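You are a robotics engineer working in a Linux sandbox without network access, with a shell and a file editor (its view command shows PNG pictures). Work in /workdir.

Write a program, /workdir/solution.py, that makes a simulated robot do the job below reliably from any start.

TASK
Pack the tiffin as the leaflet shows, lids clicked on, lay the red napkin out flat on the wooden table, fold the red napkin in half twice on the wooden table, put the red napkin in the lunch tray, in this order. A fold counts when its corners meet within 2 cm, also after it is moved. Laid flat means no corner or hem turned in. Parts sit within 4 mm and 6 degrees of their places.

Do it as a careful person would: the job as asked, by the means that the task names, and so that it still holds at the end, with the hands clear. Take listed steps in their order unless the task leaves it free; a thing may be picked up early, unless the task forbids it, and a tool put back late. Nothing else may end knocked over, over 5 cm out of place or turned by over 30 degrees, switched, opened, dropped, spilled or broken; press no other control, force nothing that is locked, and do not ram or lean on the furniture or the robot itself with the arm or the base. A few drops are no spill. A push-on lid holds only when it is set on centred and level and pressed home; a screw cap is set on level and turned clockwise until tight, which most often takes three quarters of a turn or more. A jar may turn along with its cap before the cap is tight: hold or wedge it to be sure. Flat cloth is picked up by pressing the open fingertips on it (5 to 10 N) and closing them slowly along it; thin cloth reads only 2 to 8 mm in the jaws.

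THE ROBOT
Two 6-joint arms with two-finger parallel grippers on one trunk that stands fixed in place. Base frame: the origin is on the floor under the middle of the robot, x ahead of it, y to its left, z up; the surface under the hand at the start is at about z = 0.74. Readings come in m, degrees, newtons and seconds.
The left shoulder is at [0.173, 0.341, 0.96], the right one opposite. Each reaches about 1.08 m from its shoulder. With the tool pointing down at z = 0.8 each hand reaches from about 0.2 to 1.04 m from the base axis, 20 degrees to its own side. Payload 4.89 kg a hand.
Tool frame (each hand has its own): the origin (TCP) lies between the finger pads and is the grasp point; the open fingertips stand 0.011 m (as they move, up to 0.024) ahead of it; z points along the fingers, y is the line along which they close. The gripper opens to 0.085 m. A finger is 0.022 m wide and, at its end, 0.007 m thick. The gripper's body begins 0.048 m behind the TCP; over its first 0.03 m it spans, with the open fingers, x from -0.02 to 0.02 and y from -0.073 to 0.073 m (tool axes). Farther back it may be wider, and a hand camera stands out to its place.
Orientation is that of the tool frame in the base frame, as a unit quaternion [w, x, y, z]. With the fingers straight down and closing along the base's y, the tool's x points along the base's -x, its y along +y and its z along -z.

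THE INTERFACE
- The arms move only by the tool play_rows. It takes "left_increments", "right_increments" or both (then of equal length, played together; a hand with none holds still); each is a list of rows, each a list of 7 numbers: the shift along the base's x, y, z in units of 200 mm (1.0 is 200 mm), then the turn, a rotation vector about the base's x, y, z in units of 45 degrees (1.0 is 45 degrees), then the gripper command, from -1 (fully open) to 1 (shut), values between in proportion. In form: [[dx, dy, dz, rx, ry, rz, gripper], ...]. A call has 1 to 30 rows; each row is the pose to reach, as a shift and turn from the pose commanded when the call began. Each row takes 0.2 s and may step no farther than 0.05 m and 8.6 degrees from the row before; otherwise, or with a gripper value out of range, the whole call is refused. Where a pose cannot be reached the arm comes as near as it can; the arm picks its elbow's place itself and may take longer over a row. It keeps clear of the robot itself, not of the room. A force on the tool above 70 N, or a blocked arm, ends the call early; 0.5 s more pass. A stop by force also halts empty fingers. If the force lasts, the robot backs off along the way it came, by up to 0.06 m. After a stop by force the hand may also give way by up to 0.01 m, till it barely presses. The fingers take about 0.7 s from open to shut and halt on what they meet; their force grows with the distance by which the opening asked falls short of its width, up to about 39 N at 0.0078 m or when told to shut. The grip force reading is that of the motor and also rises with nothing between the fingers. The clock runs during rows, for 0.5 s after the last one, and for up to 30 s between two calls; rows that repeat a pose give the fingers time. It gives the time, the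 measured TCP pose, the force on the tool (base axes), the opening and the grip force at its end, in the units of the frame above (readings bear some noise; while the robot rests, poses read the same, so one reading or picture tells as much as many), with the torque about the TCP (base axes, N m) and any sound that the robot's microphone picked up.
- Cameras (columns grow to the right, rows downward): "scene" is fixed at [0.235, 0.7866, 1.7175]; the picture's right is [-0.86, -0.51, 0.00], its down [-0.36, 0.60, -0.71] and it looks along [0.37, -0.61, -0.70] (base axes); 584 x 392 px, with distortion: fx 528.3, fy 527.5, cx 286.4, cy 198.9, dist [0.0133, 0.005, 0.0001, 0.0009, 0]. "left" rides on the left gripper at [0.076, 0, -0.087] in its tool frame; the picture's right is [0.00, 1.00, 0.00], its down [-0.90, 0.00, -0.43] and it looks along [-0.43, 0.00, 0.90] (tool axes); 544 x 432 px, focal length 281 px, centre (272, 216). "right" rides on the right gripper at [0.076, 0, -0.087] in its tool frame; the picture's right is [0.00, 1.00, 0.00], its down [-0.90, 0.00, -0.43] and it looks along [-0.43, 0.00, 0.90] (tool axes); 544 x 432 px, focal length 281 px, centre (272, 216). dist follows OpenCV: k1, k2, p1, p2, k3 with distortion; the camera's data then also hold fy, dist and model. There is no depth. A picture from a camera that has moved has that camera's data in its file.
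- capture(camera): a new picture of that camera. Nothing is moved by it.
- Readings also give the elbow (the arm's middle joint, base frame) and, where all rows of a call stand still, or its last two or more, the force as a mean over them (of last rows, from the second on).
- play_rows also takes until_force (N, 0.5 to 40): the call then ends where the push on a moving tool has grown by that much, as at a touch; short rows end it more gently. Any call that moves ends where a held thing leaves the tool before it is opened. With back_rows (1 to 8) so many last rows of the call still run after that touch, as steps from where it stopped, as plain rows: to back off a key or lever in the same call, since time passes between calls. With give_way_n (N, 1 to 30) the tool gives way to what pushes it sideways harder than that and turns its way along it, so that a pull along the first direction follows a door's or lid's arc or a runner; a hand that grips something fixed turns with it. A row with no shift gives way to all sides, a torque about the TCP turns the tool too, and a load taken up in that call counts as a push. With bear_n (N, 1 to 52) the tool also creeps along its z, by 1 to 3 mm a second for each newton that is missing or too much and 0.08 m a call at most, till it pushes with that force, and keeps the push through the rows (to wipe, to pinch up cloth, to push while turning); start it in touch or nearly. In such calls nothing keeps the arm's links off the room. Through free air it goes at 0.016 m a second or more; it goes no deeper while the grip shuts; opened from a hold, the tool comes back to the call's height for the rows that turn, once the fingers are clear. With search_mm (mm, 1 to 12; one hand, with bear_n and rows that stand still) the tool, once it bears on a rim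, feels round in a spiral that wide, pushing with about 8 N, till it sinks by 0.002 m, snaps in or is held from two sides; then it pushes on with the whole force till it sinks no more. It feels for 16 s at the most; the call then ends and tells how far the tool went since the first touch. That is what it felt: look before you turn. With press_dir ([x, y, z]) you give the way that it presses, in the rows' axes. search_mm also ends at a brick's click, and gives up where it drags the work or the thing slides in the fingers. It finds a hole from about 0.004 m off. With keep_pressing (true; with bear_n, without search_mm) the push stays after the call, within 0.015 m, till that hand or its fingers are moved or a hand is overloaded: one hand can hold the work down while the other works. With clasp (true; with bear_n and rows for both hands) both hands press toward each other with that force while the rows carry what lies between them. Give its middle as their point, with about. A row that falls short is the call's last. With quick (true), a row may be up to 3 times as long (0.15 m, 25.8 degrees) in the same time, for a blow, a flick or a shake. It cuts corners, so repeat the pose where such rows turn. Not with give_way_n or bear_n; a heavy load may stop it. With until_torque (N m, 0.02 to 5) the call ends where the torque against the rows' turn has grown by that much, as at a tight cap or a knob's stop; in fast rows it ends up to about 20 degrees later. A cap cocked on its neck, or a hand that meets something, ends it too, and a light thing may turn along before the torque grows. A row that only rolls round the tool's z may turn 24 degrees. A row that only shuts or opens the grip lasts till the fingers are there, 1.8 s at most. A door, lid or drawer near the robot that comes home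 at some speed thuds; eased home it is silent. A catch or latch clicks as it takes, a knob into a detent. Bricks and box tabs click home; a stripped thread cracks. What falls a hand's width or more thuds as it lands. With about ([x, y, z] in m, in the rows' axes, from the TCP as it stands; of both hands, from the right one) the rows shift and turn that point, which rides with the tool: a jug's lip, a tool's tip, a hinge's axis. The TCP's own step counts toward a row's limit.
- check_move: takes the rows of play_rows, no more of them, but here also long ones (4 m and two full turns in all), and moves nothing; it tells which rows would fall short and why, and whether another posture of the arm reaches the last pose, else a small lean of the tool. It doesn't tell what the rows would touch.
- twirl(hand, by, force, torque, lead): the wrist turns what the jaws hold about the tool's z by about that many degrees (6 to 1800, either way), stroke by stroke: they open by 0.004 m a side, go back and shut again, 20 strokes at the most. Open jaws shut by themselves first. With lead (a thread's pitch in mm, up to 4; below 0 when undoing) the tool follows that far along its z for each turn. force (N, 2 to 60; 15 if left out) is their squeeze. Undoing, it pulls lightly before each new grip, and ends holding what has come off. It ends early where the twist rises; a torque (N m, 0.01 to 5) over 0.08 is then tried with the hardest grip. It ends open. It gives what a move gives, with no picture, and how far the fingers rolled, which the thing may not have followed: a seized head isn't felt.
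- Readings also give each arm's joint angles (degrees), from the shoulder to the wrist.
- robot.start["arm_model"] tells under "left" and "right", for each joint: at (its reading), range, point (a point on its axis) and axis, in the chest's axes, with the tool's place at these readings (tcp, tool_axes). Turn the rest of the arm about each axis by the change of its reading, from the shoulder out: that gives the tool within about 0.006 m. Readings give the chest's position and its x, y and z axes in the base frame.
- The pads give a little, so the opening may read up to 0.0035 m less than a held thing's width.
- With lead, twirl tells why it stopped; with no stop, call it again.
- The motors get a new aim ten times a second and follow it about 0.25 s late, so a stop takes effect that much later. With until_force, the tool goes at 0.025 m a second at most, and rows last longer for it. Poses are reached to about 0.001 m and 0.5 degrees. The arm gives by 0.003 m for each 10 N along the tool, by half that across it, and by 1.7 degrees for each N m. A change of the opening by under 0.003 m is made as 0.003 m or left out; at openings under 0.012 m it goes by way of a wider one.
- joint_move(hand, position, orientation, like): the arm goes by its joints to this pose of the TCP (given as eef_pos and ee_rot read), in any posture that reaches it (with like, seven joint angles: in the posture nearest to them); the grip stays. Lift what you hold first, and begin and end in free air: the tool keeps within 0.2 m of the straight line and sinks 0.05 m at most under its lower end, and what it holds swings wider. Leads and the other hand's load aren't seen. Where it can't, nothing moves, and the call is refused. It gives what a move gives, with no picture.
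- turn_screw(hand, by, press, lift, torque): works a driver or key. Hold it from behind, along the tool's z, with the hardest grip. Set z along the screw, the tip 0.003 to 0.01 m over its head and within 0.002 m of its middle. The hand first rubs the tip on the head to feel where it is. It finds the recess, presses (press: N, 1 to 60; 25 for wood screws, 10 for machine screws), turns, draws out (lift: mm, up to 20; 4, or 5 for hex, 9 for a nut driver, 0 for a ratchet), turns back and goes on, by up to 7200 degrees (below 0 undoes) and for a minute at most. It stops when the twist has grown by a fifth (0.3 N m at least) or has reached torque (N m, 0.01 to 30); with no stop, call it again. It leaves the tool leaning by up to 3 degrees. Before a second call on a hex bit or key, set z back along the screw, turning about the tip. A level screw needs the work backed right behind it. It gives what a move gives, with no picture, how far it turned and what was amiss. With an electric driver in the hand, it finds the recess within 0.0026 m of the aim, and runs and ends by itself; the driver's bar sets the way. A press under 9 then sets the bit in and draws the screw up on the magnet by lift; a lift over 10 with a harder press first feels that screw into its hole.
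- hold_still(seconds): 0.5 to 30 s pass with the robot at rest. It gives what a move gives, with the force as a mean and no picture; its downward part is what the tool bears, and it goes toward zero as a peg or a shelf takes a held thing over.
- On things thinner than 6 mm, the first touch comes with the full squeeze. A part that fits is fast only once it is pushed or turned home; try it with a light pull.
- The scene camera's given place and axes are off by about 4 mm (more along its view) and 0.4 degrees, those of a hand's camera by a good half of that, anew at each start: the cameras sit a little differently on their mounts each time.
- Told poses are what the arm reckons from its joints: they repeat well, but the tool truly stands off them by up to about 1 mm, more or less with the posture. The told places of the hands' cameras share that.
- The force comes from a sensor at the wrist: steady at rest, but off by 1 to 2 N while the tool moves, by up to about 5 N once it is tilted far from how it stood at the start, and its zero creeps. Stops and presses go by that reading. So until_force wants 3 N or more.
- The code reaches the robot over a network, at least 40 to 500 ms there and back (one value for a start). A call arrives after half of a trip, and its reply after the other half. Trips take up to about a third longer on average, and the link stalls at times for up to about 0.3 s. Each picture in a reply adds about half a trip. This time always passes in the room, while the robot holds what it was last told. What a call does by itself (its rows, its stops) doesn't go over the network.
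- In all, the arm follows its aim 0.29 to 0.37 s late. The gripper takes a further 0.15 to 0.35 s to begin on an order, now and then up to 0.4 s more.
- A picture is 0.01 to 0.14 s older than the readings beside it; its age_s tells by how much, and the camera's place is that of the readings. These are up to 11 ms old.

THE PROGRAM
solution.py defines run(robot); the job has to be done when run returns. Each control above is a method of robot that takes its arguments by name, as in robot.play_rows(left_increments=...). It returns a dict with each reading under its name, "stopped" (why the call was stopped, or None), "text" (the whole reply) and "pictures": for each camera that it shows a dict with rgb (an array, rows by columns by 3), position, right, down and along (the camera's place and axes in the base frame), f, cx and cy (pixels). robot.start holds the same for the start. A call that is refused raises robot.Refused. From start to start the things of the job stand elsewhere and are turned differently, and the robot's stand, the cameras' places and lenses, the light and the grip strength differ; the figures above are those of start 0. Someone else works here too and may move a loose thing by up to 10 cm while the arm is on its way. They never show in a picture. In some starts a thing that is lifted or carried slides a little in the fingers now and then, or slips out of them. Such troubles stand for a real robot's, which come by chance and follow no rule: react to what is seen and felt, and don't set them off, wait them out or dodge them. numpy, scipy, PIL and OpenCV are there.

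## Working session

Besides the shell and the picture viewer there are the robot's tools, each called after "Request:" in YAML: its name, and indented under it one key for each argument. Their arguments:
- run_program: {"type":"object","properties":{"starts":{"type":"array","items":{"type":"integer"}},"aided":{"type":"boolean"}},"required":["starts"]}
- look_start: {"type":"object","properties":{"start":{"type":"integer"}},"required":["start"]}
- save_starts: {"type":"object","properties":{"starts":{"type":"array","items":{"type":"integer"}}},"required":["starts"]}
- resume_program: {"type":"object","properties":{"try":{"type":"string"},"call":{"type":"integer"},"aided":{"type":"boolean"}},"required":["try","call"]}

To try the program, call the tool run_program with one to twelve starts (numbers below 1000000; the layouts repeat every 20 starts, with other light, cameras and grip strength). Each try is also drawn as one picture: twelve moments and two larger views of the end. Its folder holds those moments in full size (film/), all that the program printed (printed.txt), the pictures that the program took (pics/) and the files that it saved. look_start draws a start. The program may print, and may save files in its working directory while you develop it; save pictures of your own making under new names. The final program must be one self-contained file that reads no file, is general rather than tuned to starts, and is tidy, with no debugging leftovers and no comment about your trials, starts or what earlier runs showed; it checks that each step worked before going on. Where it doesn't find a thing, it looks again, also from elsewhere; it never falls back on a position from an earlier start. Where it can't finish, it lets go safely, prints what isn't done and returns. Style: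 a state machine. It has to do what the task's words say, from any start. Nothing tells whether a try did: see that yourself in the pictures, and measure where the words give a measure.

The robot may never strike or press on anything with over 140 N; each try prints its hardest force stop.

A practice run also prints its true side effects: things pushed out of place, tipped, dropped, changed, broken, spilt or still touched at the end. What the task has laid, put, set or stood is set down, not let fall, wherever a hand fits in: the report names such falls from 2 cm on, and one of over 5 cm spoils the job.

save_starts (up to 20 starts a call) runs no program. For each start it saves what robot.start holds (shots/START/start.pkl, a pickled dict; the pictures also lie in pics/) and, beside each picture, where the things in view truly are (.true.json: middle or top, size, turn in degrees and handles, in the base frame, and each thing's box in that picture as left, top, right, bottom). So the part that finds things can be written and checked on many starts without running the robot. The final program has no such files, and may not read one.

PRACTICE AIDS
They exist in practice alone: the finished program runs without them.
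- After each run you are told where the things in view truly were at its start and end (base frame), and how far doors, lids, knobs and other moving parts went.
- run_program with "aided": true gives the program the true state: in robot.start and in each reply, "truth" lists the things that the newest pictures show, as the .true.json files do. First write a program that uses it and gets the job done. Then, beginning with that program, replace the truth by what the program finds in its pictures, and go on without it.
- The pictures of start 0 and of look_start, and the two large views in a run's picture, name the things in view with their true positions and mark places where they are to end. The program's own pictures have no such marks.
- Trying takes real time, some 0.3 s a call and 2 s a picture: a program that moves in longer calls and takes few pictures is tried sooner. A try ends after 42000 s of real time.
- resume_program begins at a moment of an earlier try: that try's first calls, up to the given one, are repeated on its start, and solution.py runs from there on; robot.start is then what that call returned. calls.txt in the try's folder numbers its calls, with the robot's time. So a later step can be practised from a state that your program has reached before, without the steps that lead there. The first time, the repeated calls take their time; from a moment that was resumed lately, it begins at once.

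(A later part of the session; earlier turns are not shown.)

```bash
cd /workdir && cat src/e_tiffin.py
```

```text
# ---------------------------------------------------------------- packing the tiffin

@dataclass(frozen=True)
class Grasp:
    entry: float        # opening on the way down
    squeeze: float      # opening asked for to hold the part
    width: float        # what the jaws then read
    leeway: float       # by how much that reading may differ
    release: float      # opening that lets it go
    depth: float        # of the fingertips under the traced rim
    seat: float         # height of that rim over the bottom tin's rim, once the part is in its place
    top: float = 0.0    # of the part's highest point over the traced rim
    side: float = 0.0   # of the jaws from the part's axis


GRASPS = {
    TIN: Grasp(0.024, 0.0, 0.0042, 0.0027, 0.018, 0.018, 0.0, side=0.0505),
    TUB: Grasp(0.060, 0.039, 0.0437, 0.0027, 0.052, 0.015, -0.015),
    TUB_LID: Grasp(0.066, 0.047, 0.0517, 0.0027, 0.059, 0.0085, -0.0095, top=0.0015),
    RING: Grasp(0.016, 0.048, 0.047, 0.005, 0.028, 0.0045, -0.023, top=0.002),
    CUTLET_TIN: Grasp(0.022, 0.0, 0.0042, 0.0027, 0.018, 0.018, 0.043, side=0.0505),
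    LID: Grasp(0.050, 0.0, 0.026, 0.003, 0.045, -0.011, 0.0455, top=0.026),
}
COVERS = (CUTLET_TIN, LID)
LOOKOUTS = [(0.52, 0.27, 1.10), (0.55, 0.40, 1.05), (0.55, 0.14, 1.05), (0.72, 0.36, 1.02), (0.72, 0.18, 1.02),
            (0.42, 0.30, 1.02), (0.60, -0.02, 1.08), (0.60, 0.55, 1.08)]
CLICKS = ('snap', 'click')


class Tiffin:
    """Packs the tiffin with the left hand."""

    def __init__(self, rig):
        self.rig = rig
        self.places = {}    # part: where it was last seen
        self.packed = []
        self.board = None   # its corners
        self.held = None    # the part in the jaws
        self.offset = None  # of the middle of its rim, in the tool's axes

    # -- looking

    def top(self):
        """Height of the highest part that is not in the hand."""
        tops = [disc.centre[2] + GRASPS[part].top for part, disc in self.places.items() if part is not self.held]
        return max(tops + [BOARD + CUTLET_TIN.height])

    def seat(self, part):
        """Where the middle of the part's rim belongs."""
        return self.places[TIN].centre + GRASPS[part].seat * UP

    def look_from(self, pos, yaw=0.0):
        self.rig.travel({LEFT: Pose(np.array(pos), down(yaw), OPEN)}, self.top() + 0.045, within=0.15)
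        return self.rig.look(LEFT)

    def looks(self, part, point):
        """How a part looks at a point: down in the tin the ring shows only its top face."""
        return SUNK_RING if part is RING and TIN in self.places and length(point - self.seat(RING)) < 0.01 else part

    def spot(self, view, part, around, reach):
        """Seeks the part at the height of a point first, then at the other heights where it could lie."""
        loose = BOARD + part.height
        highest = loose if part is TIN else max(BOARD + TIN.height + GRASPS[part].seat, loose + TIN.height)
        fits = []
        for z in [around[2], *np.arange(loose, highest + 0.01, 0.014)]:
            fits.append(spot(view, self.looks(part, at(around, z)), at(around, z), reach))
            if fits[-1][1] > 0.7 or part not in self.places:
                break
        return max(fits, key=lambda fit: fit[1])[0]

    def spot_anywhere(self, view, part):
        return self.spot(view, part, at(view.tcp + [0.08, 0, 0], BOARD + part.height), view.tcp[2] - BOARD)

    def survey(self):
        """Looks over the table until every part has been seen."""
        for lookout in LOOKOUTS:
            view = self.look_from(lookout)
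            for part in GRASPS:
                disc = part not in self.places and self.spot_anywhere(view, part)
                if disc:
                    self.places[part] = disc
            if len(self.places) == len(GRASPS):
                return self.find_board()
        raise Trouble('not found: ' + ', '.join(part.name for part in GRASPS if part not in self.places))

    def find_board(self):
        middle = np.mean([disc.centre for disc in self.places.values()], 0)
        grid = plan_grid(at(middle, BOARD), 0.3, 0.004)
        for shift in (0.0, -0.08, 0.08):
            r, g, b = np.moveaxis(self.look_from(at(middle + [shift, 0, 0], 1.08)).colours(grid), -1, 0)
            self.board = patch_corners(grid, (b > 1.04 * r) & (b < 1.35 * r) & (g > r) & (r > 60))
            if self.board is not None and depth_inside(self.board, self.board.mean(0)) > TIN.radius:
                return
        raise Trouble('the board under the parts is not to be seen')

    def close_views(self, part, guess, yaws):
        """Pictures of the part from close by and from several sides, with its pose in each; None if it is not there."""
        views, discs = [], []
        # With the hand a little past the part, the camera looks down into the tin.
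        past = 0.03 if part is CUTLET_TIN or length((guess - self.seat(TIN))[:2]) < 0.1 else 0.0
        for yaw in yaws:
            view = self.look_from(at(guess + past * toward(yaw), max(guess[2] + 0.08, self.top() + 0.045)), yaw)
            disc = self.spot(view, part, guess, 0.03)
            if not disc:
                return None
            views.append(view)
            discs.append(disc)
        return views, discs

    def guesses(self, part):
        """Places to seek a part: where it was, where a wider look shows it, in the stack, all over the table."""
        last = self.places[part].centre
        yield last
        for count, lookout in enumerate([at(last - [0.04, 0, 0], 1.02)] + LOOKOUTS):
            disc = self.spot_anywhere(self.look_from(lookout), part)
            if disc:
                yield disc.centre
            if count == 0 and part is not TIN:
                yield self.seat(part)

    def find(self, part, yaws):
        for guess in self.guesses(part):
            found = self.close_views(part, guess, yaws)
            if found:
                return found
        raise Trouble(f'the {part.name} is not to be seen')

    def measure(self, part):
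        """The part's pose from two sides."""
        views, discs = self.find(part, (-70, 20))
        guess = Disc.of(np.mean([disc.numbers() for disc in discs], 0))
        tries = around_pose(guess, 0.003, 0.001, 12, np.arange(-0.008, 0.009, 0.002))
        disc, share = best_fit(views, self.looks(part, guess.centre), tries, (1, 1, 0.01, 1, 1))
        report(self.rig, 'measure', part, disc, share)  #DBG
        if share < 0.45:
            self.places[part] = discs[-1]
            raise Trouble(f'the pictures of the {part.name} do not agree')
        if depth_inside(self.board, disc.centre) > 0.008 and abs(disc.centre[2] - part.height - BOARD) < 0.002:
            disc = Disc(at(disc.centre, BOARD + part.height), UP)
        elif np.radians(disc.tilt) * 2 * part.radius < 0.6 * (BOARD - TABLE):
            disc.axis = UP
        self.places[part] = disc
        return disc

    def calibrate(self):
        """Finds out how the camera sits on the hand."""
        views, discs = self.find(CUTLET_TIN, (70, -10, -90))
        fits = [fit_pose([view], CUTLET_TIN, disc)[0] for view, disc in zip(views, discs)]
        mount, disc = fit_mount(views, CUTLET_TIN, fits)
        report(self.rig, f'mount {mount * 1000}', CUTLET_TIN, disc, agreement(views, CUTLET_TIN, disc))  #DBG
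        if length(mount[:3]) > 0.015 or agreement(views, CUTLET_TIN, disc) < 0.45:
            raise Trouble('the pictures for the camera check do not agree')
        self.rig.cameras[LEFT].mount = mount
        self.places[CUTLET_TIN] = disc

    def follow(self, view, part, disc, height_spread=0.0005):
        """How far the part is from where it is expected, if a picture shows it about there and so tilted; else None."""
        spread = (1, 1, height_spread, 0.005, 0.005)
        found, share = best_fit([view], part, around_pose(disc, 0.004, 0.0007, 0), spread, disc)
        report(self.rig, f'follow {(found.centre - disc.centre) * 1000}', part, found, share)  #DBG
        return at(found.centre - disc.centre, 0) if share > 0.4 else None

    def shift_stack(self, shift):
        for part in [TIN] + self.packed:
            self.places[part] = Disc(self.places[part].centre + at(shift, 0), UP)

    def follow_stack(self, view):
        """Notes where the stack stands, by its uppermost tin. Gives how far it has moved."""
        part = CUTLET_TIN if CUTLET_TIN in self.packed else TIN
        shift = self.follow(view, part, Disc(self.seat(part), UP))
        if shift is None:
            now = spot(view, part, self.seat(part), 0.12)[0]
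            if not now or now.tilt > 4:
                raise Trouble(f'the {part.name} no longer stands where it did')
            shift = at(now.centre - self.seat(part), 0)
        if length(shift) > 0.0015:
            self.shift_stack(shift)
        return length(shift)

    def room(self, part, point):
        """How much room a part would have all round, standing on the board at a point."""
        gaps = [length((point - place.centre)[:2]) - other.radius - part.radius
                for other, place in self.places.items() if other is not part and other not in self.packed]
        return min(gaps + [depth_inside(self.board, point) - 0.7 * part.radius])

    def free_spot(self, part):
        points = plan_grid(at(self.board.mean(0), BOARD), 0.15, 0.005).reshape(-1, 3)
        return max(points, key=lambda point: self.room(part, point) - 0.3 * stretch(LEFT, point))

    # -- picking up

    def grasp_pose(self, part, disc):
        """The way of holding the part that leaves the fingers most room and turns the wrist least."""
        grasp = GRASPS[part]
        tip = tip_length(grasp.width)
        half = max(grasp.entry, grasp.squeeze) / 2
        hull = [[x, side * (half + out), tip - back] for x in (-0.012, 0.012) for side in (-1, 1)
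                for out, back in ((0.008, 0.0), (0.015, 0.03), (0.032, 0.05))] + [[0.1, 0, -0.065]]

        def merit(pose):
            points = pose.pos + pose.rot.apply(hull)
            room = [0.012, 3 * (points[:, 2].min() - TABLE)]
            for other, place in self.places.items():
                if other is not part:
                    beside = np.linalg.norm((points - place.centre)[:, :2], axis=-1) - other.radius
                    over = points[:, 2] - place.centre[2] - GRASPS[other].top
                    room.append(np.maximum(np.abs(beside) if GRASPS[other].side else beside, over).min())
            return min(room) - 0.002 * (pose.rot * down().inv()).magnitude() - 0.2 * stretch(LEFT, pose.pos)

        poses = []
        for yaw, side in itertools.product(range(-90, 91, 15), (-grasp.side, grasp.side)):
            rot = swing(UP, disc.axis) * down(yaw)
            poses.append(Pose(disc.centre + rot.apply([0, side, grasp.depth - tip]), rot, grasp.entry))
        return max(poses, key=merit)

    def jaws_hold(self, part):
        return abs(self.rig.gap(LEFT) - GRASPS[part].width) < GRASPS[part].leeway

    def pick(self, part, disc):
        rig, grasp = self.rig, GRASPS[part]
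        pose = self.grasp_pose(part, disc)
        rig.travel({LEFT: pose.shifted(disc.axis * (grasp.depth + grasp.top + 0.035))}, self.top() + 0.04, step=0.03)
        touched = rig.feel({LEFT: pose}, step=0.005)
        shift = self.follow(rig.look(LEFT), part, disc)
        if shift is None or length(shift) > 0.003 or (touched and length(rig.pos(LEFT) - pose.pos) > 0.004):
            raise Trouble(f'the {part.name} is not between the fingers')
        if touched:
            rig.play({LEFT: rig.here(LEFT).shifted(0.003 * disc.axis)})
        rig.grip([LEFT], grasp.squeeze, rows=3)
        if not self.jaws_hold(part):
            rig.grip([LEFT], grasp.squeeze)
        if not self.jaws_hold(part):
            rig.grip([LEFT], grasp.entry)
            raise Trouble(f'the jaws did not close on the {part.name}')
        self.held, self.offset = part, rig.rot(LEFT).inv().apply(disc.centre - rig.pos(LEFT))
        self.offset[1] = np.sign(self.offset[1]) * grasp.side

    def in_hand(self):
        """Where the held part should be, by the way it was gripped."""
        rot = self.rig.rot(LEFT)
        return Disc(self.rig.pos(LEFT) + rot.apply(self.offset), rot.apply(-UP))

    def check_hold(self, view):
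        """Makes sure that the part still sits in the jaws as it was gripped."""
        part, expected = self.held, self.in_hand()
        shift = self.follow(view, part, expected, height_spread=0.0015)
        if shift is None and part is RING and not colours_suit(view, part, expected):
            self.held = None
        if shift is None or length(shift) > 0.003:
            raise Trouble(f'the {part.name} has slipped')

    # -- setting down

    def carrying(self, centre):
        """The pose that holds the part level with the middle of its rim at a point."""
        aim = self.rig.aims[LEFT].upright()
        return Pose(centre - aim.rot.apply(self.offset), aim.rot, aim.gap)

    def carry(self, point):
        """Carries the part low over the others to above a point."""
        part = self.held
        pose = self.carrying(at(point, self.top() + part.height + 0.01))
        self.rig.travel({LEFT: pose}, pose.pos[2], step=0.02, within=0.0015)
        if not self.jaws_hold(part):
            self.held = None
            raise Trouble(f'the {part.name} slipped out of the fingers')

    def let_go(self):
        rig, grasp = self.rig, GRASPS[self.held]
        rig.grip([LEFT], grasp.release, rows=3)
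        self.held = None
        away = rig.rot(LEFT).apply([0, 0, -(grasp.depth + grasp.top + 0.025)])
        rig.play({LEFT: rig.here(LEFT).shifted(away)}, step=0.008)

    def set_down(self):
        """Stands the held part on a free spot of the board."""
        part = self.held
        point = self.free_spot(part)
        self.carry(point)
        self.rig.feel({LEFT: self.carrying(at(point, TABLE + part.height - 0.004))})
        self.places[part] = Disc(at(point, BOARD + part.height), UP)
        self.let_go()

    def waiting_place(self, part):
        """Where the held part leaves the stack in view: over it, or beside it if it would hide it."""
        if part not in COVERS:
            return self.seat(part)
        aside = self.rig.rot(LEFT).apply([0, 0.105, 0])
        side = self.offset[1] if GRASPS[part].side else aside @ (self.rig.pos(LEFT) - self.seat(part))
        return self.seat(part) + np.copysign(1, side) * aside

    def lower_into_place(self, part, nudge):
        """Lowers the held part until it rests. Says whether it went home."""
        rig = self.rig
        goal = at(self.places[TUB if part is TUB_LID else TIN].centre, self.seat(part)[2]) + nudge
        self.carry(goal)
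        pose = self.carrying(goal)
        if part is RING:
            # The fingers are inside the ring, so they can only go down as far as the tub's lid.
            pose = pose.at_height(self.seat(TUB_LID)[2] + GRASPS[TUB_LID].top + tip_length(GRASPS[RING].release))
            rig.feel({LEFT: pose}, step=0.003)
            home = rig.pos(LEFT)[2] < pose.pos[2] + 0.005
        else:
            rests = rig.feel({LEFT: pose.shifted(-0.008 * UP)}, step=0.003)
            print('   short', round((rig.pos(LEFT)[2] - pose.pos[2]) * 1000, 1), rests)  #DBG
            if 0.0025 < rig.pos(LEFT)[2] - pose.pos[2] < 0.007:
                rig.press([LEFT], 6, rows=2, search_mm=2)
                print('SEARCHED', part.name, (rig.pos(LEFT) - pose.pos) * 1000)  #DBG
            home = rests and rig.pos(LEFT)[2] < pose.pos[2] + 0.0025
        return home and (part in COVERS or self.follow_stack(rig.look(LEFT)) < 0.003)

    def insert(self, part, nudge):
        for _ in range(3):
            self.carry(self.waiting_place(part))
            view = self.rig.look(LEFT)
            self.check_hold(view)
            if self.follow_stack(view) < 0.004:
                break
        if not self.lower_into_place(part, nudge):
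            raise Trouble(f'the {part.name} does not go into its place')
        self.places[part] = Disc(self.seat(part), UP)
        self.let_go()

    # -- the steps

    def stand_tin(self):
        """Says whether the bottom tin stands level and well on the board; moves it to such a place if not."""
        if CUTLET_TIN in self.packed:
            self.shift_stack(self.measure(CUTLET_TIN).centre - self.seat(CUTLET_TIN))
            return True
        disc = self.measure(TIN)
        for part in self.packed:
            if length(self.places[part].centre - self.seat(part)) > 0.004:
                self.places[part] = Disc(self.seat(part), UP)
        no_better_place = self.room(TIN, self.free_spot(TIN)) < 0.012
        if disc.tilt < 2 and (depth_inside(self.board, disc.centre) > 0.7 * TIN.radius or no_better_place):
            return True
        self.pick(TIN, disc)
        self.set_down()
        return False

    def put(self, part, failures):
        """Says whether a part is seen to sit in its place; moves it there, or to a level spot first, if not."""
        disc = self.measure(part)
        miss = disc.centre - self.seat(part)
        if part in COVERS and abs(miss[2]) < 0.0025 and disc.tilt < 2:
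            # Only a cover that is nested in the stack lies this low and level.
            self.shift_stack(miss)
        elif part not in COVERS and length(miss[:2]) < 0.01:
            self.follow_stack(self.rig.look(LEFT))
        miss = disc.centre - self.seat(part)
        if length(miss[:2]) < 0.004 and abs(miss[2]) < 0.0035 and disc.tilt < 6:
            return True
        self.place(part, failures)
        return False

    def place(self, part, failures):
        """Moves a part to its seat, aiming a little to one side after repeated failures."""
        disc = self.places[part]
        self.pick(part, disc)
        self.rig.sounds = ''
        if disc.tilt > 2:
            self.set_down()
        else:
            self.insert(part, 0.0013 * toward(137 * failures) * (failures > 2))

    def click(self, part):
        """Presses on the middle of a lid, harder and harder, until it is heard to snap."""
        rig = self.rig
        pose = Pose(self.seat(part) + (GRASPS[part].top + tip_length(0)) * UP, down(), 0.0)
        rig.travel({LEFT: pose.shifted(0.03 * UP)}, self.top() + 0.04)
        rig.grip([LEFT], 0.0)
        if not rig.feel({LEFT: pose.shifted(-0.007 * UP)}) or rig.pos(LEFT)[2] > pose.pos[2] + 0.004:
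            raise Trouble(f'the {part.name} is not under the fingers')
        for force in (20, 30, 40, 52):
            rig.press([LEFT], force, rows=6)
            if any(sound in rig.sounds for sound in CLICKS):
                break
        rig.play({LEFT: pose.shifted(0.05 * UP)}, step=0.01)
        return any(sound in rig.sounds for sound in CLICKS)
```

```bash
cd /workdir && cat src/h_napkin.py src/z_run.py
```

```text
# ---------------------------------------------------------------- laying out, folding and moving the napkin

OVERHANG = 0.021    # so much cloth stands out over the table's edge without drooping
SIZES = [(SIDE, SIDE), (SIDE, SIDE / 2), (SIDE / 2, SIDE / 2)]    # of the napkin, by its number of folds
TRAY_LOOKOUTS = [(0.58, -0.38), (0.72, -0.42), (0.45, -0.55), (0.45, -0.2), (0.7, -0.15), (0.62, -0.7)]
NAPKIN_LOOKOUTS = [(0.0, 0.0), (0.0, -0.2), (0.0, 0.2), (0.12, 0.0), (-0.15, 0.0)]


class Napkin:
    """Works on the napkin in the free lane between the tray and the tiffin's board."""

    def __init__(self, rig, tiffin):
        self.rig, self.tiffin, self.hands = rig, tiffin, ClothHands(rig)
        self.tray = None    # its corners
        self.edge = None    # x of the table's near edge
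        self.lane = None    # y of the lane's middle
        self.sheet = None   # the napkin as it was last seen
        self.folds = 0
        self.facing = 0.0   # the heading of the side opposite the second fold
        self.drawn = None   # x of the far side, once the near side is drawn over the table's edge

    # -- looking

    def spot(self, ahead, left=0.0):
        """A point of the table, from where the lane's middle meets the near edge."""
        return np.array([self.edge + ahead, self.lane + left, CLOTH_TOP])

    def lookout(self, hand, point, lean=0.0):
        """A pose high over a point, or as near to it as the arm reaches."""
        reach = point[:2] - ARM_BASES[hand]
        wrist = at(ARM_BASES[hand] + unit(reach) * min(length(reach), 0.79), 1.25)
        rot = turn(LEFTWARD, -lean) * down()
        return Pose(wrist + rot.apply(0.24 * UP), rot, OPEN)

    def look_over(self, hand, point, lean=0.0):
        self.rig.travel({hand: self.lookout(hand, np.asarray(point), lean)}, CLEAR, within=0.1)
        return self.rig.look(hand)

    def locate_tray(self):
        last = [] if self.tray is None else [self.tray.mean(0)]
        for point in last + TRAY_LOOKOUTS:
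            for _ in range(3):
                corners = find_tray(self.look_over(RIGHT, point))
                if corners is None or depth_inside(corners, corners.mean(0)) < 0.03:
                    break
                seen_from, point = point, corners.mean(0)
                if length(point[:2] - seen_from[:2]) < 0.025 and depth_inside(corners, point) > 0.1:
                    self.tray = corners
                    return
        raise Trouble('the lunch tray is not to be seen')

    def survey(self):
        """Finds the tray, the lane and the table's edge."""
        self.locate_tray()
        self.lane = (self.tray[:, 1].max() + self.tiffin.board[:, 1].min()) / 2 - 0.012
        for back in (0.08, 0.16, 0.0):
            view = self.look_over(LEFT, [self.tray[:, 0].mean() - back, self.lane], -10)
            edge = find_wood(view, np.array([0.5, self.lane, TABLE]), AHEAD, 0.4, 0.16)
            if edge is not None:
                self.edge = edge[0]
                print('  tray', self.tray * 1000, 'lane', self.lane, 'edge', self.edge)  #DBG
                return
        raise Trouble('the edge of the table is not to be seen')

    def look(self):
        """Sees how the napkin lies, with the right hand out of the way."""
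        for shift in NAPKIN_LOOKOUTS:
            point = self.spot(0.19 + shift[0], shift[1])
            self.rig.travel({LEFT: self.lookout(LEFT, point, -10), RIGHT: self.lookout(RIGHT, self.spot(0.1, -0.4 + shift[1]))},
                            CLEAR, within=0.1)
            self.sheet = find_sheet([self.rig.look(LEFT), self.look_over(LEFT, point, 10)], point, self.edge)
            if self.sheet and np.abs(self.sheet.outline - point).max() < 0.29:
                seen(self)  #DBG
                return self.sheet
        raise Trouble('the napkin is not to be seen')

    # -- laying it out

    def far_corners(self):
        return {hand: self.sheet.tip(0.6 * AHEAD + side * LEFTWARD) for hand, side in OUTWARD.items()}

    def spread(self):
        """Drags the two far corners apart."""
        corners = self.far_corners()
        poses = {hand: tips_at(corners[hand] - 0.002 * AHEAD - 0.021 * side * LEFTWARD, 0, 0.0, 15, 14 * side)
                 for hand, side in OUTWARD.items()}
        self.hands.hover(poses, self.sheet)
        self.hands.bear_on(poses, 6)
        self.hands.slide({hand: self.spot(0.38, 0.17 * side) - corners[hand] for hand, side in OUTWARD.items()}, 6)
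        self.hands.release(poses, AJAR)

    def shake_out(self):
        """Lets the napkin hang by its far corners in front of the table, and draws it back on over the edge."""
        def holding(ahead, height, lean=12):
            return {hand: tips_at(self.spot(ahead, 0.131 * side), 0, 0.0, lean, height=height) for hand, side in OUTWARD.items()}

        poses, inward = {}, {}
        for hand, corner in self.far_corners().items():
            yaw = np.clip(self.sheet.pointing(corner) - 45 * OUTWARD[hand], -30, 30)
            inward[hand] = toward(yaw - 90 * OUTWARD[hand])
            poses[hand] = tips_at(corner + 0.025 * inward[hand] - 0.01 * toward(yaw), yaw, 0.034, 12)
        self.hands.hover(poses, self.sheet)
        self.hands.bear_on(poses, 6)
        peek(self, 'press', poses)  #DBG
        self.hands.pinch(inward, 6)
        peek(self, 'pinch', poses)  #DBG
        self.hands.carry(holding(0.34, 0.04))
        for way in ((0.1, 0.38), (-0.04, 0.38, 5), (-0.04, 0.08, 5), (0.22, 0.08), (0.35, 0.03)):
            self.hands.carry(holding(*way), 0.023)
        self.hands.bear_on(holding(0.365, 0.0), 5)
        peek(self, 'down', poses)  #DBG
        self.hands.unpinch({hand: -side * LEFTWARD for hand, side in OUTWARD.items()}, 5, 0.042)
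        peek(self, 'released', poses)  #DBG

    def square_up(self):
        """Draws the ends of the shorter diagonal apart."""
        far_left, far_right, near_right, near_left = self.sheet.corners
        ends = min({LEFT: far_left, RIGHT: near_right}, {LEFT: near_left, RIGHT: far_right}, key=lambda ends: length(ends[LEFT] - ends[RIGHT]))
        way = unit(ends[LEFT] - ends[RIGHT])
        poses = {hand: tips_at(ends[hand] - 0.035 * side * way + 0.01 * AHEAD, 0, AJAR, 10) for hand, side in OUTWARD.items()}
        self.hands.hover(poses, self.sheet)
        self.hands.bear_on(poses, 5)
        self.hands.slide({hand: side * way * (0.006 + 0.3 * abs(self.sheet.skew)) for hand, side in OUTWARD.items()}, 5)
        peek(self, 'pulled', [])  #DBG
        self.hands.release(poses, AJAR)

    # -- folding it

    def holds_on(self, end):
        """A point for each hand on the napkin's far or near side, a little in from the corners."""
        left, right = self.sheet.corners[[0, 1] if end is AHEAD else [3, 2]]
        inward = unit(right - left)
        return {LEFT: left + 0.02 * inward, RIGHT: left + max(length(right - left) - 0.02, 0.148) * inward}

    def pull(self, end, goals):
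        """Drags the napkin by its far or near side."""
        holds = self.holds_on(end)
        poses = side_by_side(moved(holds, -0.045 * end), -12 * (end is AHEAD), gap=AJAR, lean=10)
        self.hands.hover(poses, self.sheet)
        self.hands.bear_on(poses, 5)
        self.hands.slide({hand: goals[hand] - holds[hand] for hand in holds}, 5)
        self.hands.withdraw(poses, 0.03 * UP)

    def draw_to_edge(self):
        """Draws the napkin's near side over the table's edge, or first into the lane and clear of the edge."""
        near, far = self.holds_on(BACK), self.holds_on(AHEAD)
        astray = max(abs((holds[LEFT] + holds[RIGHT])[1] / 2 - self.lane) for holds in (near, far))
        if astray > 0.035 or min(point[0] for point in near.values()) < self.edge + 0.004:
            half = length(far[LEFT] - far[RIGHT]) / 2
            self.pull(AHEAD, {hand: self.spot(0.04 + SIZES[self.folds][0], side * half) for hand, side in OUTWARD.items()})
        else:
            self.pull(BACK, {hand: at([self.edge - OVERHANG, point[1]], CLOTH_TOP) for hand, point in near.items()})
            self.drawn = self.edge - OVERHANG + np.mean([far[hand][0] - near[hand][0] for hand in near])

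    def overhangs(self):
        """Whether the napkin has just been drawn over the edge, and is seen to have gone as far as it should."""
        drawn, self.drawn = self.drawn, None
        if drawn: print(' PEEK drawn', round((self.sheet.corners[:2, 0].mean() - drawn) * 1000, 1))  #DBG
        return drawn is not None and abs(self.sheet.corners[:2, 0].mean() - drawn) < 0.007

    def take_overhang(self, leans):
        """Slips a finger of each hand under the overhanging hems, and takes all the layers by their faces."""
        points = {hand: at([self.edge, point[1]], CLOTH_TOP) for hand, point in self.holds_on(BACK).items()}

        def lower_tips_at(ahead, height, upper_height, tilt, lean):
            gap = min((upper_height - height) / np.sin(np.radians(-tilt)), OPEN)
            to_middle = turn(LEFTWARD, tilt).apply(gap / 2 * AHEAD)
            return side_by_side(moved(points, ahead * AHEAD + to_middle), tilt, height + to_middle[2], gap, lean)

        self.hands.hover(side_by_side(moved(points, 0.01 * AHEAD), -15, 0.02, 0.05, leans[0]), self.sheet)
        way = [(-0.024, 0.012, 0.05), (-0.021, -0.024, 0.014), (-0.005, -0.026, 0.012), (-0.007, -0.012, 0.016),
               (-0.002, 0.006, 0.02), (0.001, 0.008, 0.008)]
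        tilt, lean = self.rig.first_in_reach(itertools.product(range(-39, -20, 3), leans),
                                             lambda choice: lower_tips_at(*way[1], choice[0] - 2, choice[1]))
        for stop in way:
            self.rig.move(lower_tips_at(*stop, tilt, lean), 0.012 if stop in way[:2] else 0.004)
            if stop == way[2]: peek(self, 'under', points)  #DBG
        self.hands.shut(points)
        peek(self, 'shut', points)  #DBG
        return points, tilt, lean

    def drop_hem(self, points, outward, tilt, height, lean):
        """Opens the fingers and draws them out from under the hem."""
        for way, rise in ((0.008, 0.003), (0.032, 0.004), (0.034, 0.05)):
            self.rig.move(side_by_side(moved(points, way * outward), tilt, height + rise, 0.03, lean), 0.005, within=0.03)
            if way == 0.032: peek(self, 'off', points)  #DBG

    def fold(self):
        """Carries the napkin's near side over to its far side."""
        far = self.holds_on(AHEAD)
        starts, _, lean = self.take_overhang([12] if self.folds else [0, 10, -10, 20, -20, 30, -30])
        across = unit(far[RIGHT] - far[LEFT])
        along = np.cross(UP, across)
        end = far[LEFT] - (OVERHANG + 0.003) * along
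        ends = {LEFT: end, RIGHT: end + length(starts[LEFT] - starts[RIGHT]) * across}

        def between(share, tilt, height):
            points = {hand: starts[hand] + share * (ends[hand] - starts[hand]) for hand in starts}
            return side_by_side(points, tilt, height, lean=lean)

        for way in ((0.08, -27, 0.05), (0.3, -15, 0.12), (0.53, -5, 0.145)):
            self.hands.carry(between(*way))
        tilt = self.rig.first_in_reach(range(15, -25, -5), lambda tilt: between(1.1, tilt, 0.06))
        self.hands.carry(between(0.85, tilt, 0.08))
        self.hands.carry(between(1.0, tilt, 0.014), 0.01)
        peek(self, 'land', starts)  #DBG
        self.folds, self.facing = self.folds + 1, heading(along)
        self.drop_hem(ends, along, tilt, 0.014, lean)

    def turn_due(self):
        """The turn that would make an end of the halved napkin, or the hems of the quartered one, face the robot."""
        far_left, far_right, _, near_left = self.sheet.corners
        long_way = heading(max(far_left - near_left, far_left - far_right, key=length))
        if self.folds == 1:
            return (45 - long_way) % 180 - 45
        self.facing += (long_way - self.facing + 45) % 90 - 45
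        return -180 - self.facing

    def turn_half(self):
        """Slides the halved napkin round, with a hand on each end."""
        angle, centre, strokes = self.turn_due(), self.sheet.centre, 6
        spoke = turn(UP, -angle).apply([-0.135, -0.03, 0])
        poses = {hand: tips_at(centre + side * spoke, 90 - angle, AJAR) for hand, side in OUTWARD.items()}
        self.hands.hover(poses, self.sheet)
        self.hands.bear_on(poses, 5)
        for _ in range(strokes):
            chord = turn(UP, angle / strokes).apply(spoke) - spoke
            self.hands.slide({hand: side * chord + (self.spot(0.2) - centre) / strokes for hand, side in OUTWARD.items()},
                             5, angle / strokes)
            spoke += chord
        self.hands.withdraw(poses)

    def turn_quarter(self):
        """Slides the quartered napkin round under one hand."""
        angle = self.turn_due()
        poses = {RIGHT: tips_at(self.sheet.centre, -angle / 2, 0.08)}
        self.rig.travel({LEFT: self.lookout(LEFT, self.spot(0.1, 0.35))}, CLEAR, within=0.1)
        self.hands.hover(poses, self.sheet)
        self.hands.bear_on(poses, 6)
        self.hands.slide({RIGHT: self.spot(0.135) - self.sheet.centre}, 6)
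        for _ in range(2):
            self.hands.slide({RIGHT: 0 * UP}, 6, angle / 2)
            self.facing += angle / 2
        self.hands.withdraw(poses)

    # -- putting it in the tray

    def put_in_tray(self):
        """Lifts the folded napkin by its hems, stands its fold in the tray and lays it down from there."""
        lean = np.interp(length(self.tray.mean(0)[:2] - ARM_BASES[LEFT]), [1.0, 1.08], [12, 30])
        starts, tilt, _ = self.take_overhang([lean])
        along = toward((heading(self.tray[1] - self.tray[0]) + 45) % 90 - 45)
        across = np.cross(UP, along) * length(starts[LEFT] - starts[RIGHT]) / 2

        def in_tray(ahead):
            return {hand: self.tray.mean(0) + ahead * along + side * across for hand, side in OUTWARD.items()}

        def holding(ahead, tilt, height):
            return side_by_side(in_tray(ahead), tilt, height, lean=lean)

        for ahead, height in ((0.03, 0.07), (0.13, 0.195)):
            self.hands.carry(side_by_side(moved(starts, ahead * AHEAD), tilt, height, lean=lean))
            if ahead == 0.03: peek(self, 'lift3', starts)  #DBG
        for _ in range(3):
            choices = itertools.product((0.08, 0.06, 0.04, 0.02), (-25, -35, -45, -55))
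            ahead, tilt = self.rig.first_in_reach(choices, lambda choice: holding(*choice, 0.195))
            self.hands.carry(holding(ahead, tilt, 0.195))
            shift = tray_shift([self.rig.look(hand) for hand in starts], self.tray)
            print(' PEEK trayshift', shift * 1000)  #DBG
            if length(shift) < 0.012:
                break
            self.tray = self.tray + shift
        self.hands.carry(holding(ahead, tilt, 0.155))
        last_tilt = self.rig.first_in_reach(range(-35, 5, 5), lambda tilt: holding(-0.1, tilt, 0.07))
        self.hands.carry(holding(ahead - 0.085, (tilt + last_tilt) / 2, 0.1))
        self.hands.carry(holding(-0.057, last_tilt, 0.018), 0.01)
        self.drop_hem(in_tray(-0.057), -along, last_tilt, 0.018, lean)
        self.hands.withdraw(starts, 0.1 * UP + 0.04 * AHEAD)

    def lies_in_tray(self):
        """Whether the napkin is seen to lie folded inside the tray."""
        self.rig.travel({LEFT: self.lookout(LEFT, self.spot(0.1, 0.2))}, CLEAR, within=0.1)
        view = self.look_over(RIGHT, self.tray.mean(0))
        self.sheet = find_sheet([view], at(self.tray.mean(0), CLOTH_TOP + 0.006), self.edge)
        if self.sheet: seen(self)  #DBG
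        return bool(self.sheet and self.sheet.measures(SIDE / 2, SIDE / 2, 0.03)
                    and min(depth_inside(self.tray, corner) for corner in self.sheet.corners) > 0)

    def let_go(self):
        """Lowers onto the table whatever the hands still hold of the napkin, and draws them clear."""
        rig = self.rig
        holders = [hand for hand in OUTWARD if self.hands.holds(hand)]
        if holders:
            nearest = min(rig.pos(hand)[0] for hand in holders)
            if nearest < self.edge + 0.03:
                rig.play({hand: rig.here(hand).shifted((self.edge + 0.05 - nearest) * AHEAD + 0.02 * UP) for hand in OUTWARD}, 0.015)
            rig.play({hand: rig.here(hand).at_height(TABLE + 0.05) for hand in holders}, 0.015)
        rig.grip(OUTWARD, 0.03, rows=3)
        rig.play({hand: rig.here(hand).upright().at_height(max(rig.pos(hand)[2], CLEAR)) for hand in OUTWARD}, 0.015)


# ---------------------------------------------------------------- the state machine

class State(enum.Enum):
    SURVEY = 'finding the parts'
    CALIBRATE = 'checking the camera'
    STAND_TIN = 'standing the bottom tin level'
    PUT_PART = 'putting a part in the tiffin'
    CLICK_LID = 'clicking a lid on'
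    FIND_TRAY = 'finding the tray'
    INSPECT = 'looking at the napkin'
    SPREAD = 'spreading the napkin'
    SHAKE_OUT = 'laying the napkin out'
    SQUARE_UP = 'smoothing the napkin'
    DRAW_TO_EDGE = 'drawing the napkin to the edge'
    FOLD = 'folding the napkin'
    TURN_HALF = 'turning the halved napkin'
    TURN_QUARTER = 'turning the quartered napkin'
    PUT_IN_TRAY = 'putting the napkin in the tray'
    CHECK_TRAY = 'looking into the tray'
    DONE = 'done'


class Job:
    """One method for each state: it does that step and names the next state.

    The tiffin's states check their own work; those of the napkin leave that to INSPECT and CHECK_TRAY.
    """
    PACKING_ORDER = (TUB, TUB_LID, RING, CUTLET_TIN, LID)
    GOALS = ('pack the tiffin', 'lay the napkin out flat', 'fold it once', 'fold it twice', 'put it in the tray')

    def __init__(self, robot):
        self.rig = Rig(robot)
        self.tiffin = Tiffin(self.rig)
        self.napkin = Napkin(self.rig, self.tiffin)
        self.failures = collections.Counter()
        self.laid_flat = False

    def packed(self):
        return LID in self.tiffin.packed

    def part(self):
        return self.PACKING_ORDER[len(self.tiffin.packed)]

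    def part_done(self):
        self.tiffin.packed.append(self.part())
        return State.FIND_TRAY if self.packed() else State.PUT_PART

    def not_done(self):
        return self.GOALS[self.packed() + self.laid_flat + self.napkin.folds:]

    # -- the tiffin's states

    def survey(self):
        self.rig.move({RIGHT: Pose(np.array([0.5, -0.35, 1.05]), down(), OPEN)})
        self.tiffin.survey()
        return State.CALIBRATE

    def calibrate(self):
        self.tiffin.calibrate()
        return State.STAND_TIN

    def stand_tin(self):
        return State.PUT_PART if self.tiffin.stand_tin() else State.STAND_TIN

    def put_part(self):
        if not self.tiffin.put(self.part(), self.failures[self.part()]):
            return State.PUT_PART
        return State.CLICK_LID if self.part() in (TUB_LID, LID) else self.part_done()

    def click_lid(self):
        if self.tiffin.click(self.part()):
            return self.part_done()
        self.tiffin.place(self.part(), self.failures[self.part()])
        return State.PUT_PART

    # -- the napkin's states

    def find_tray(self):
        self.napkin.survey()
        return State.INSPECT

    def inspect(self):
        napkin = self.napkin
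        sheet = napkin.look()
        overhangs = napkin.overhangs()
        hidden = OVERHANG * (sheet.tip(BACK)[0] < napkin.edge + 0.004)
        while napkin.folds and not sheet.measures(SIZES[napkin.folds][0] - hidden, SIDE / 2, 0.03):
            napkin.folds -= 1
        if napkin.folds:
            if overhangs:
                return State.FOLD if napkin.folds == 1 else State.PUT_IN_TRAY
            if abs(napkin.turn_due()) > 15:
                return State.TURN_HALF if napkin.folds == 1 else State.TURN_QUARTER
            return State.DRAW_TO_EDGE
        smoothed = self.laid_flat
        self.laid_flat = bool(sheet.measures(SIDE - hidden, SIDE, 0.018) and sheet.dents.max() < 0.012)
        if self.laid_flat:
            if overhangs:
                return State.FOLD
            return State.SQUARE_UP if abs(sheet.skew) > (0.01 if smoothed else 0.004) and not hidden else State.DRAW_TO_EDGE
        far = napkin.far_corners()
        return State.SHAKE_OUT if length(far[LEFT] - far[RIGHT]) > 0.8 * SIDE else State.SPREAD

    def spread(self):
        self.napkin.spread()
        return State.INSPECT

    def shake_out(self):
        self.napkin.shake_out()
        return State.INSPECT

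    def square_up(self):
        self.napkin.square_up()
        return State.INSPECT

    def draw_to_edge(self):
        self.napkin.draw_to_edge()
        return State.INSPECT

    def fold(self):
        self.napkin.fold()
        return State.INSPECT

    def turn_half(self):
        self.napkin.turn_half()
        return State.INSPECT

    def turn_quarter(self):
        self.napkin.turn_quarter()
        return State.INSPECT

    def put_in_tray(self):
        self.napkin.put_in_tray()
        return State.CHECK_TRAY

    def check_tray(self):
        return State.DONE if self.napkin.lies_in_tray() else State.INSPECT

    # -- after trouble

    def let_go(self):
        if self.packed():
            return self.napkin.let_go()
        if self.tiffin.held:
            self.tiffin.set_down()
        self.rig.play({LEFT: self.rig.here(LEFT).shifted(0.05 * UP)}, step=0.01)

    def after_trouble(self, state):
        """The state to go on from."""
        if state in (State.SURVEY, State.CALIBRATE, State.FIND_TRAY, State.CHECK_TRAY):
            return state
        if self.packed():
            return State.INSPECT
        self.failures[self.part()] += 1
        return State.STAND_TIN


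def run(robot):
    job, state, visits = Job(robot), State.SURVEY, collections.Counter()
    state = begin(job, robot)  #DBG
    while state is not State.DONE:
        step = state, len(job.tiffin.packed)
        visits[step] += 1
        if visits[step] > (60 if state is State.INSPECT else 12):
            print('Not done:', ', '.join(job.not_done()))
            return
        if stop_here(job, state, visits[step]): return  #DBG
        try:
            state = getattr(job, state.name.lower())()
        except (Trouble, robot.Refused) as trouble:
            print(f'While {state.value}: {trouble}')
            with contextlib.suppress(Trouble, robot.Refused):
                job.let_go()
            state = job.after_trouble(state)
```

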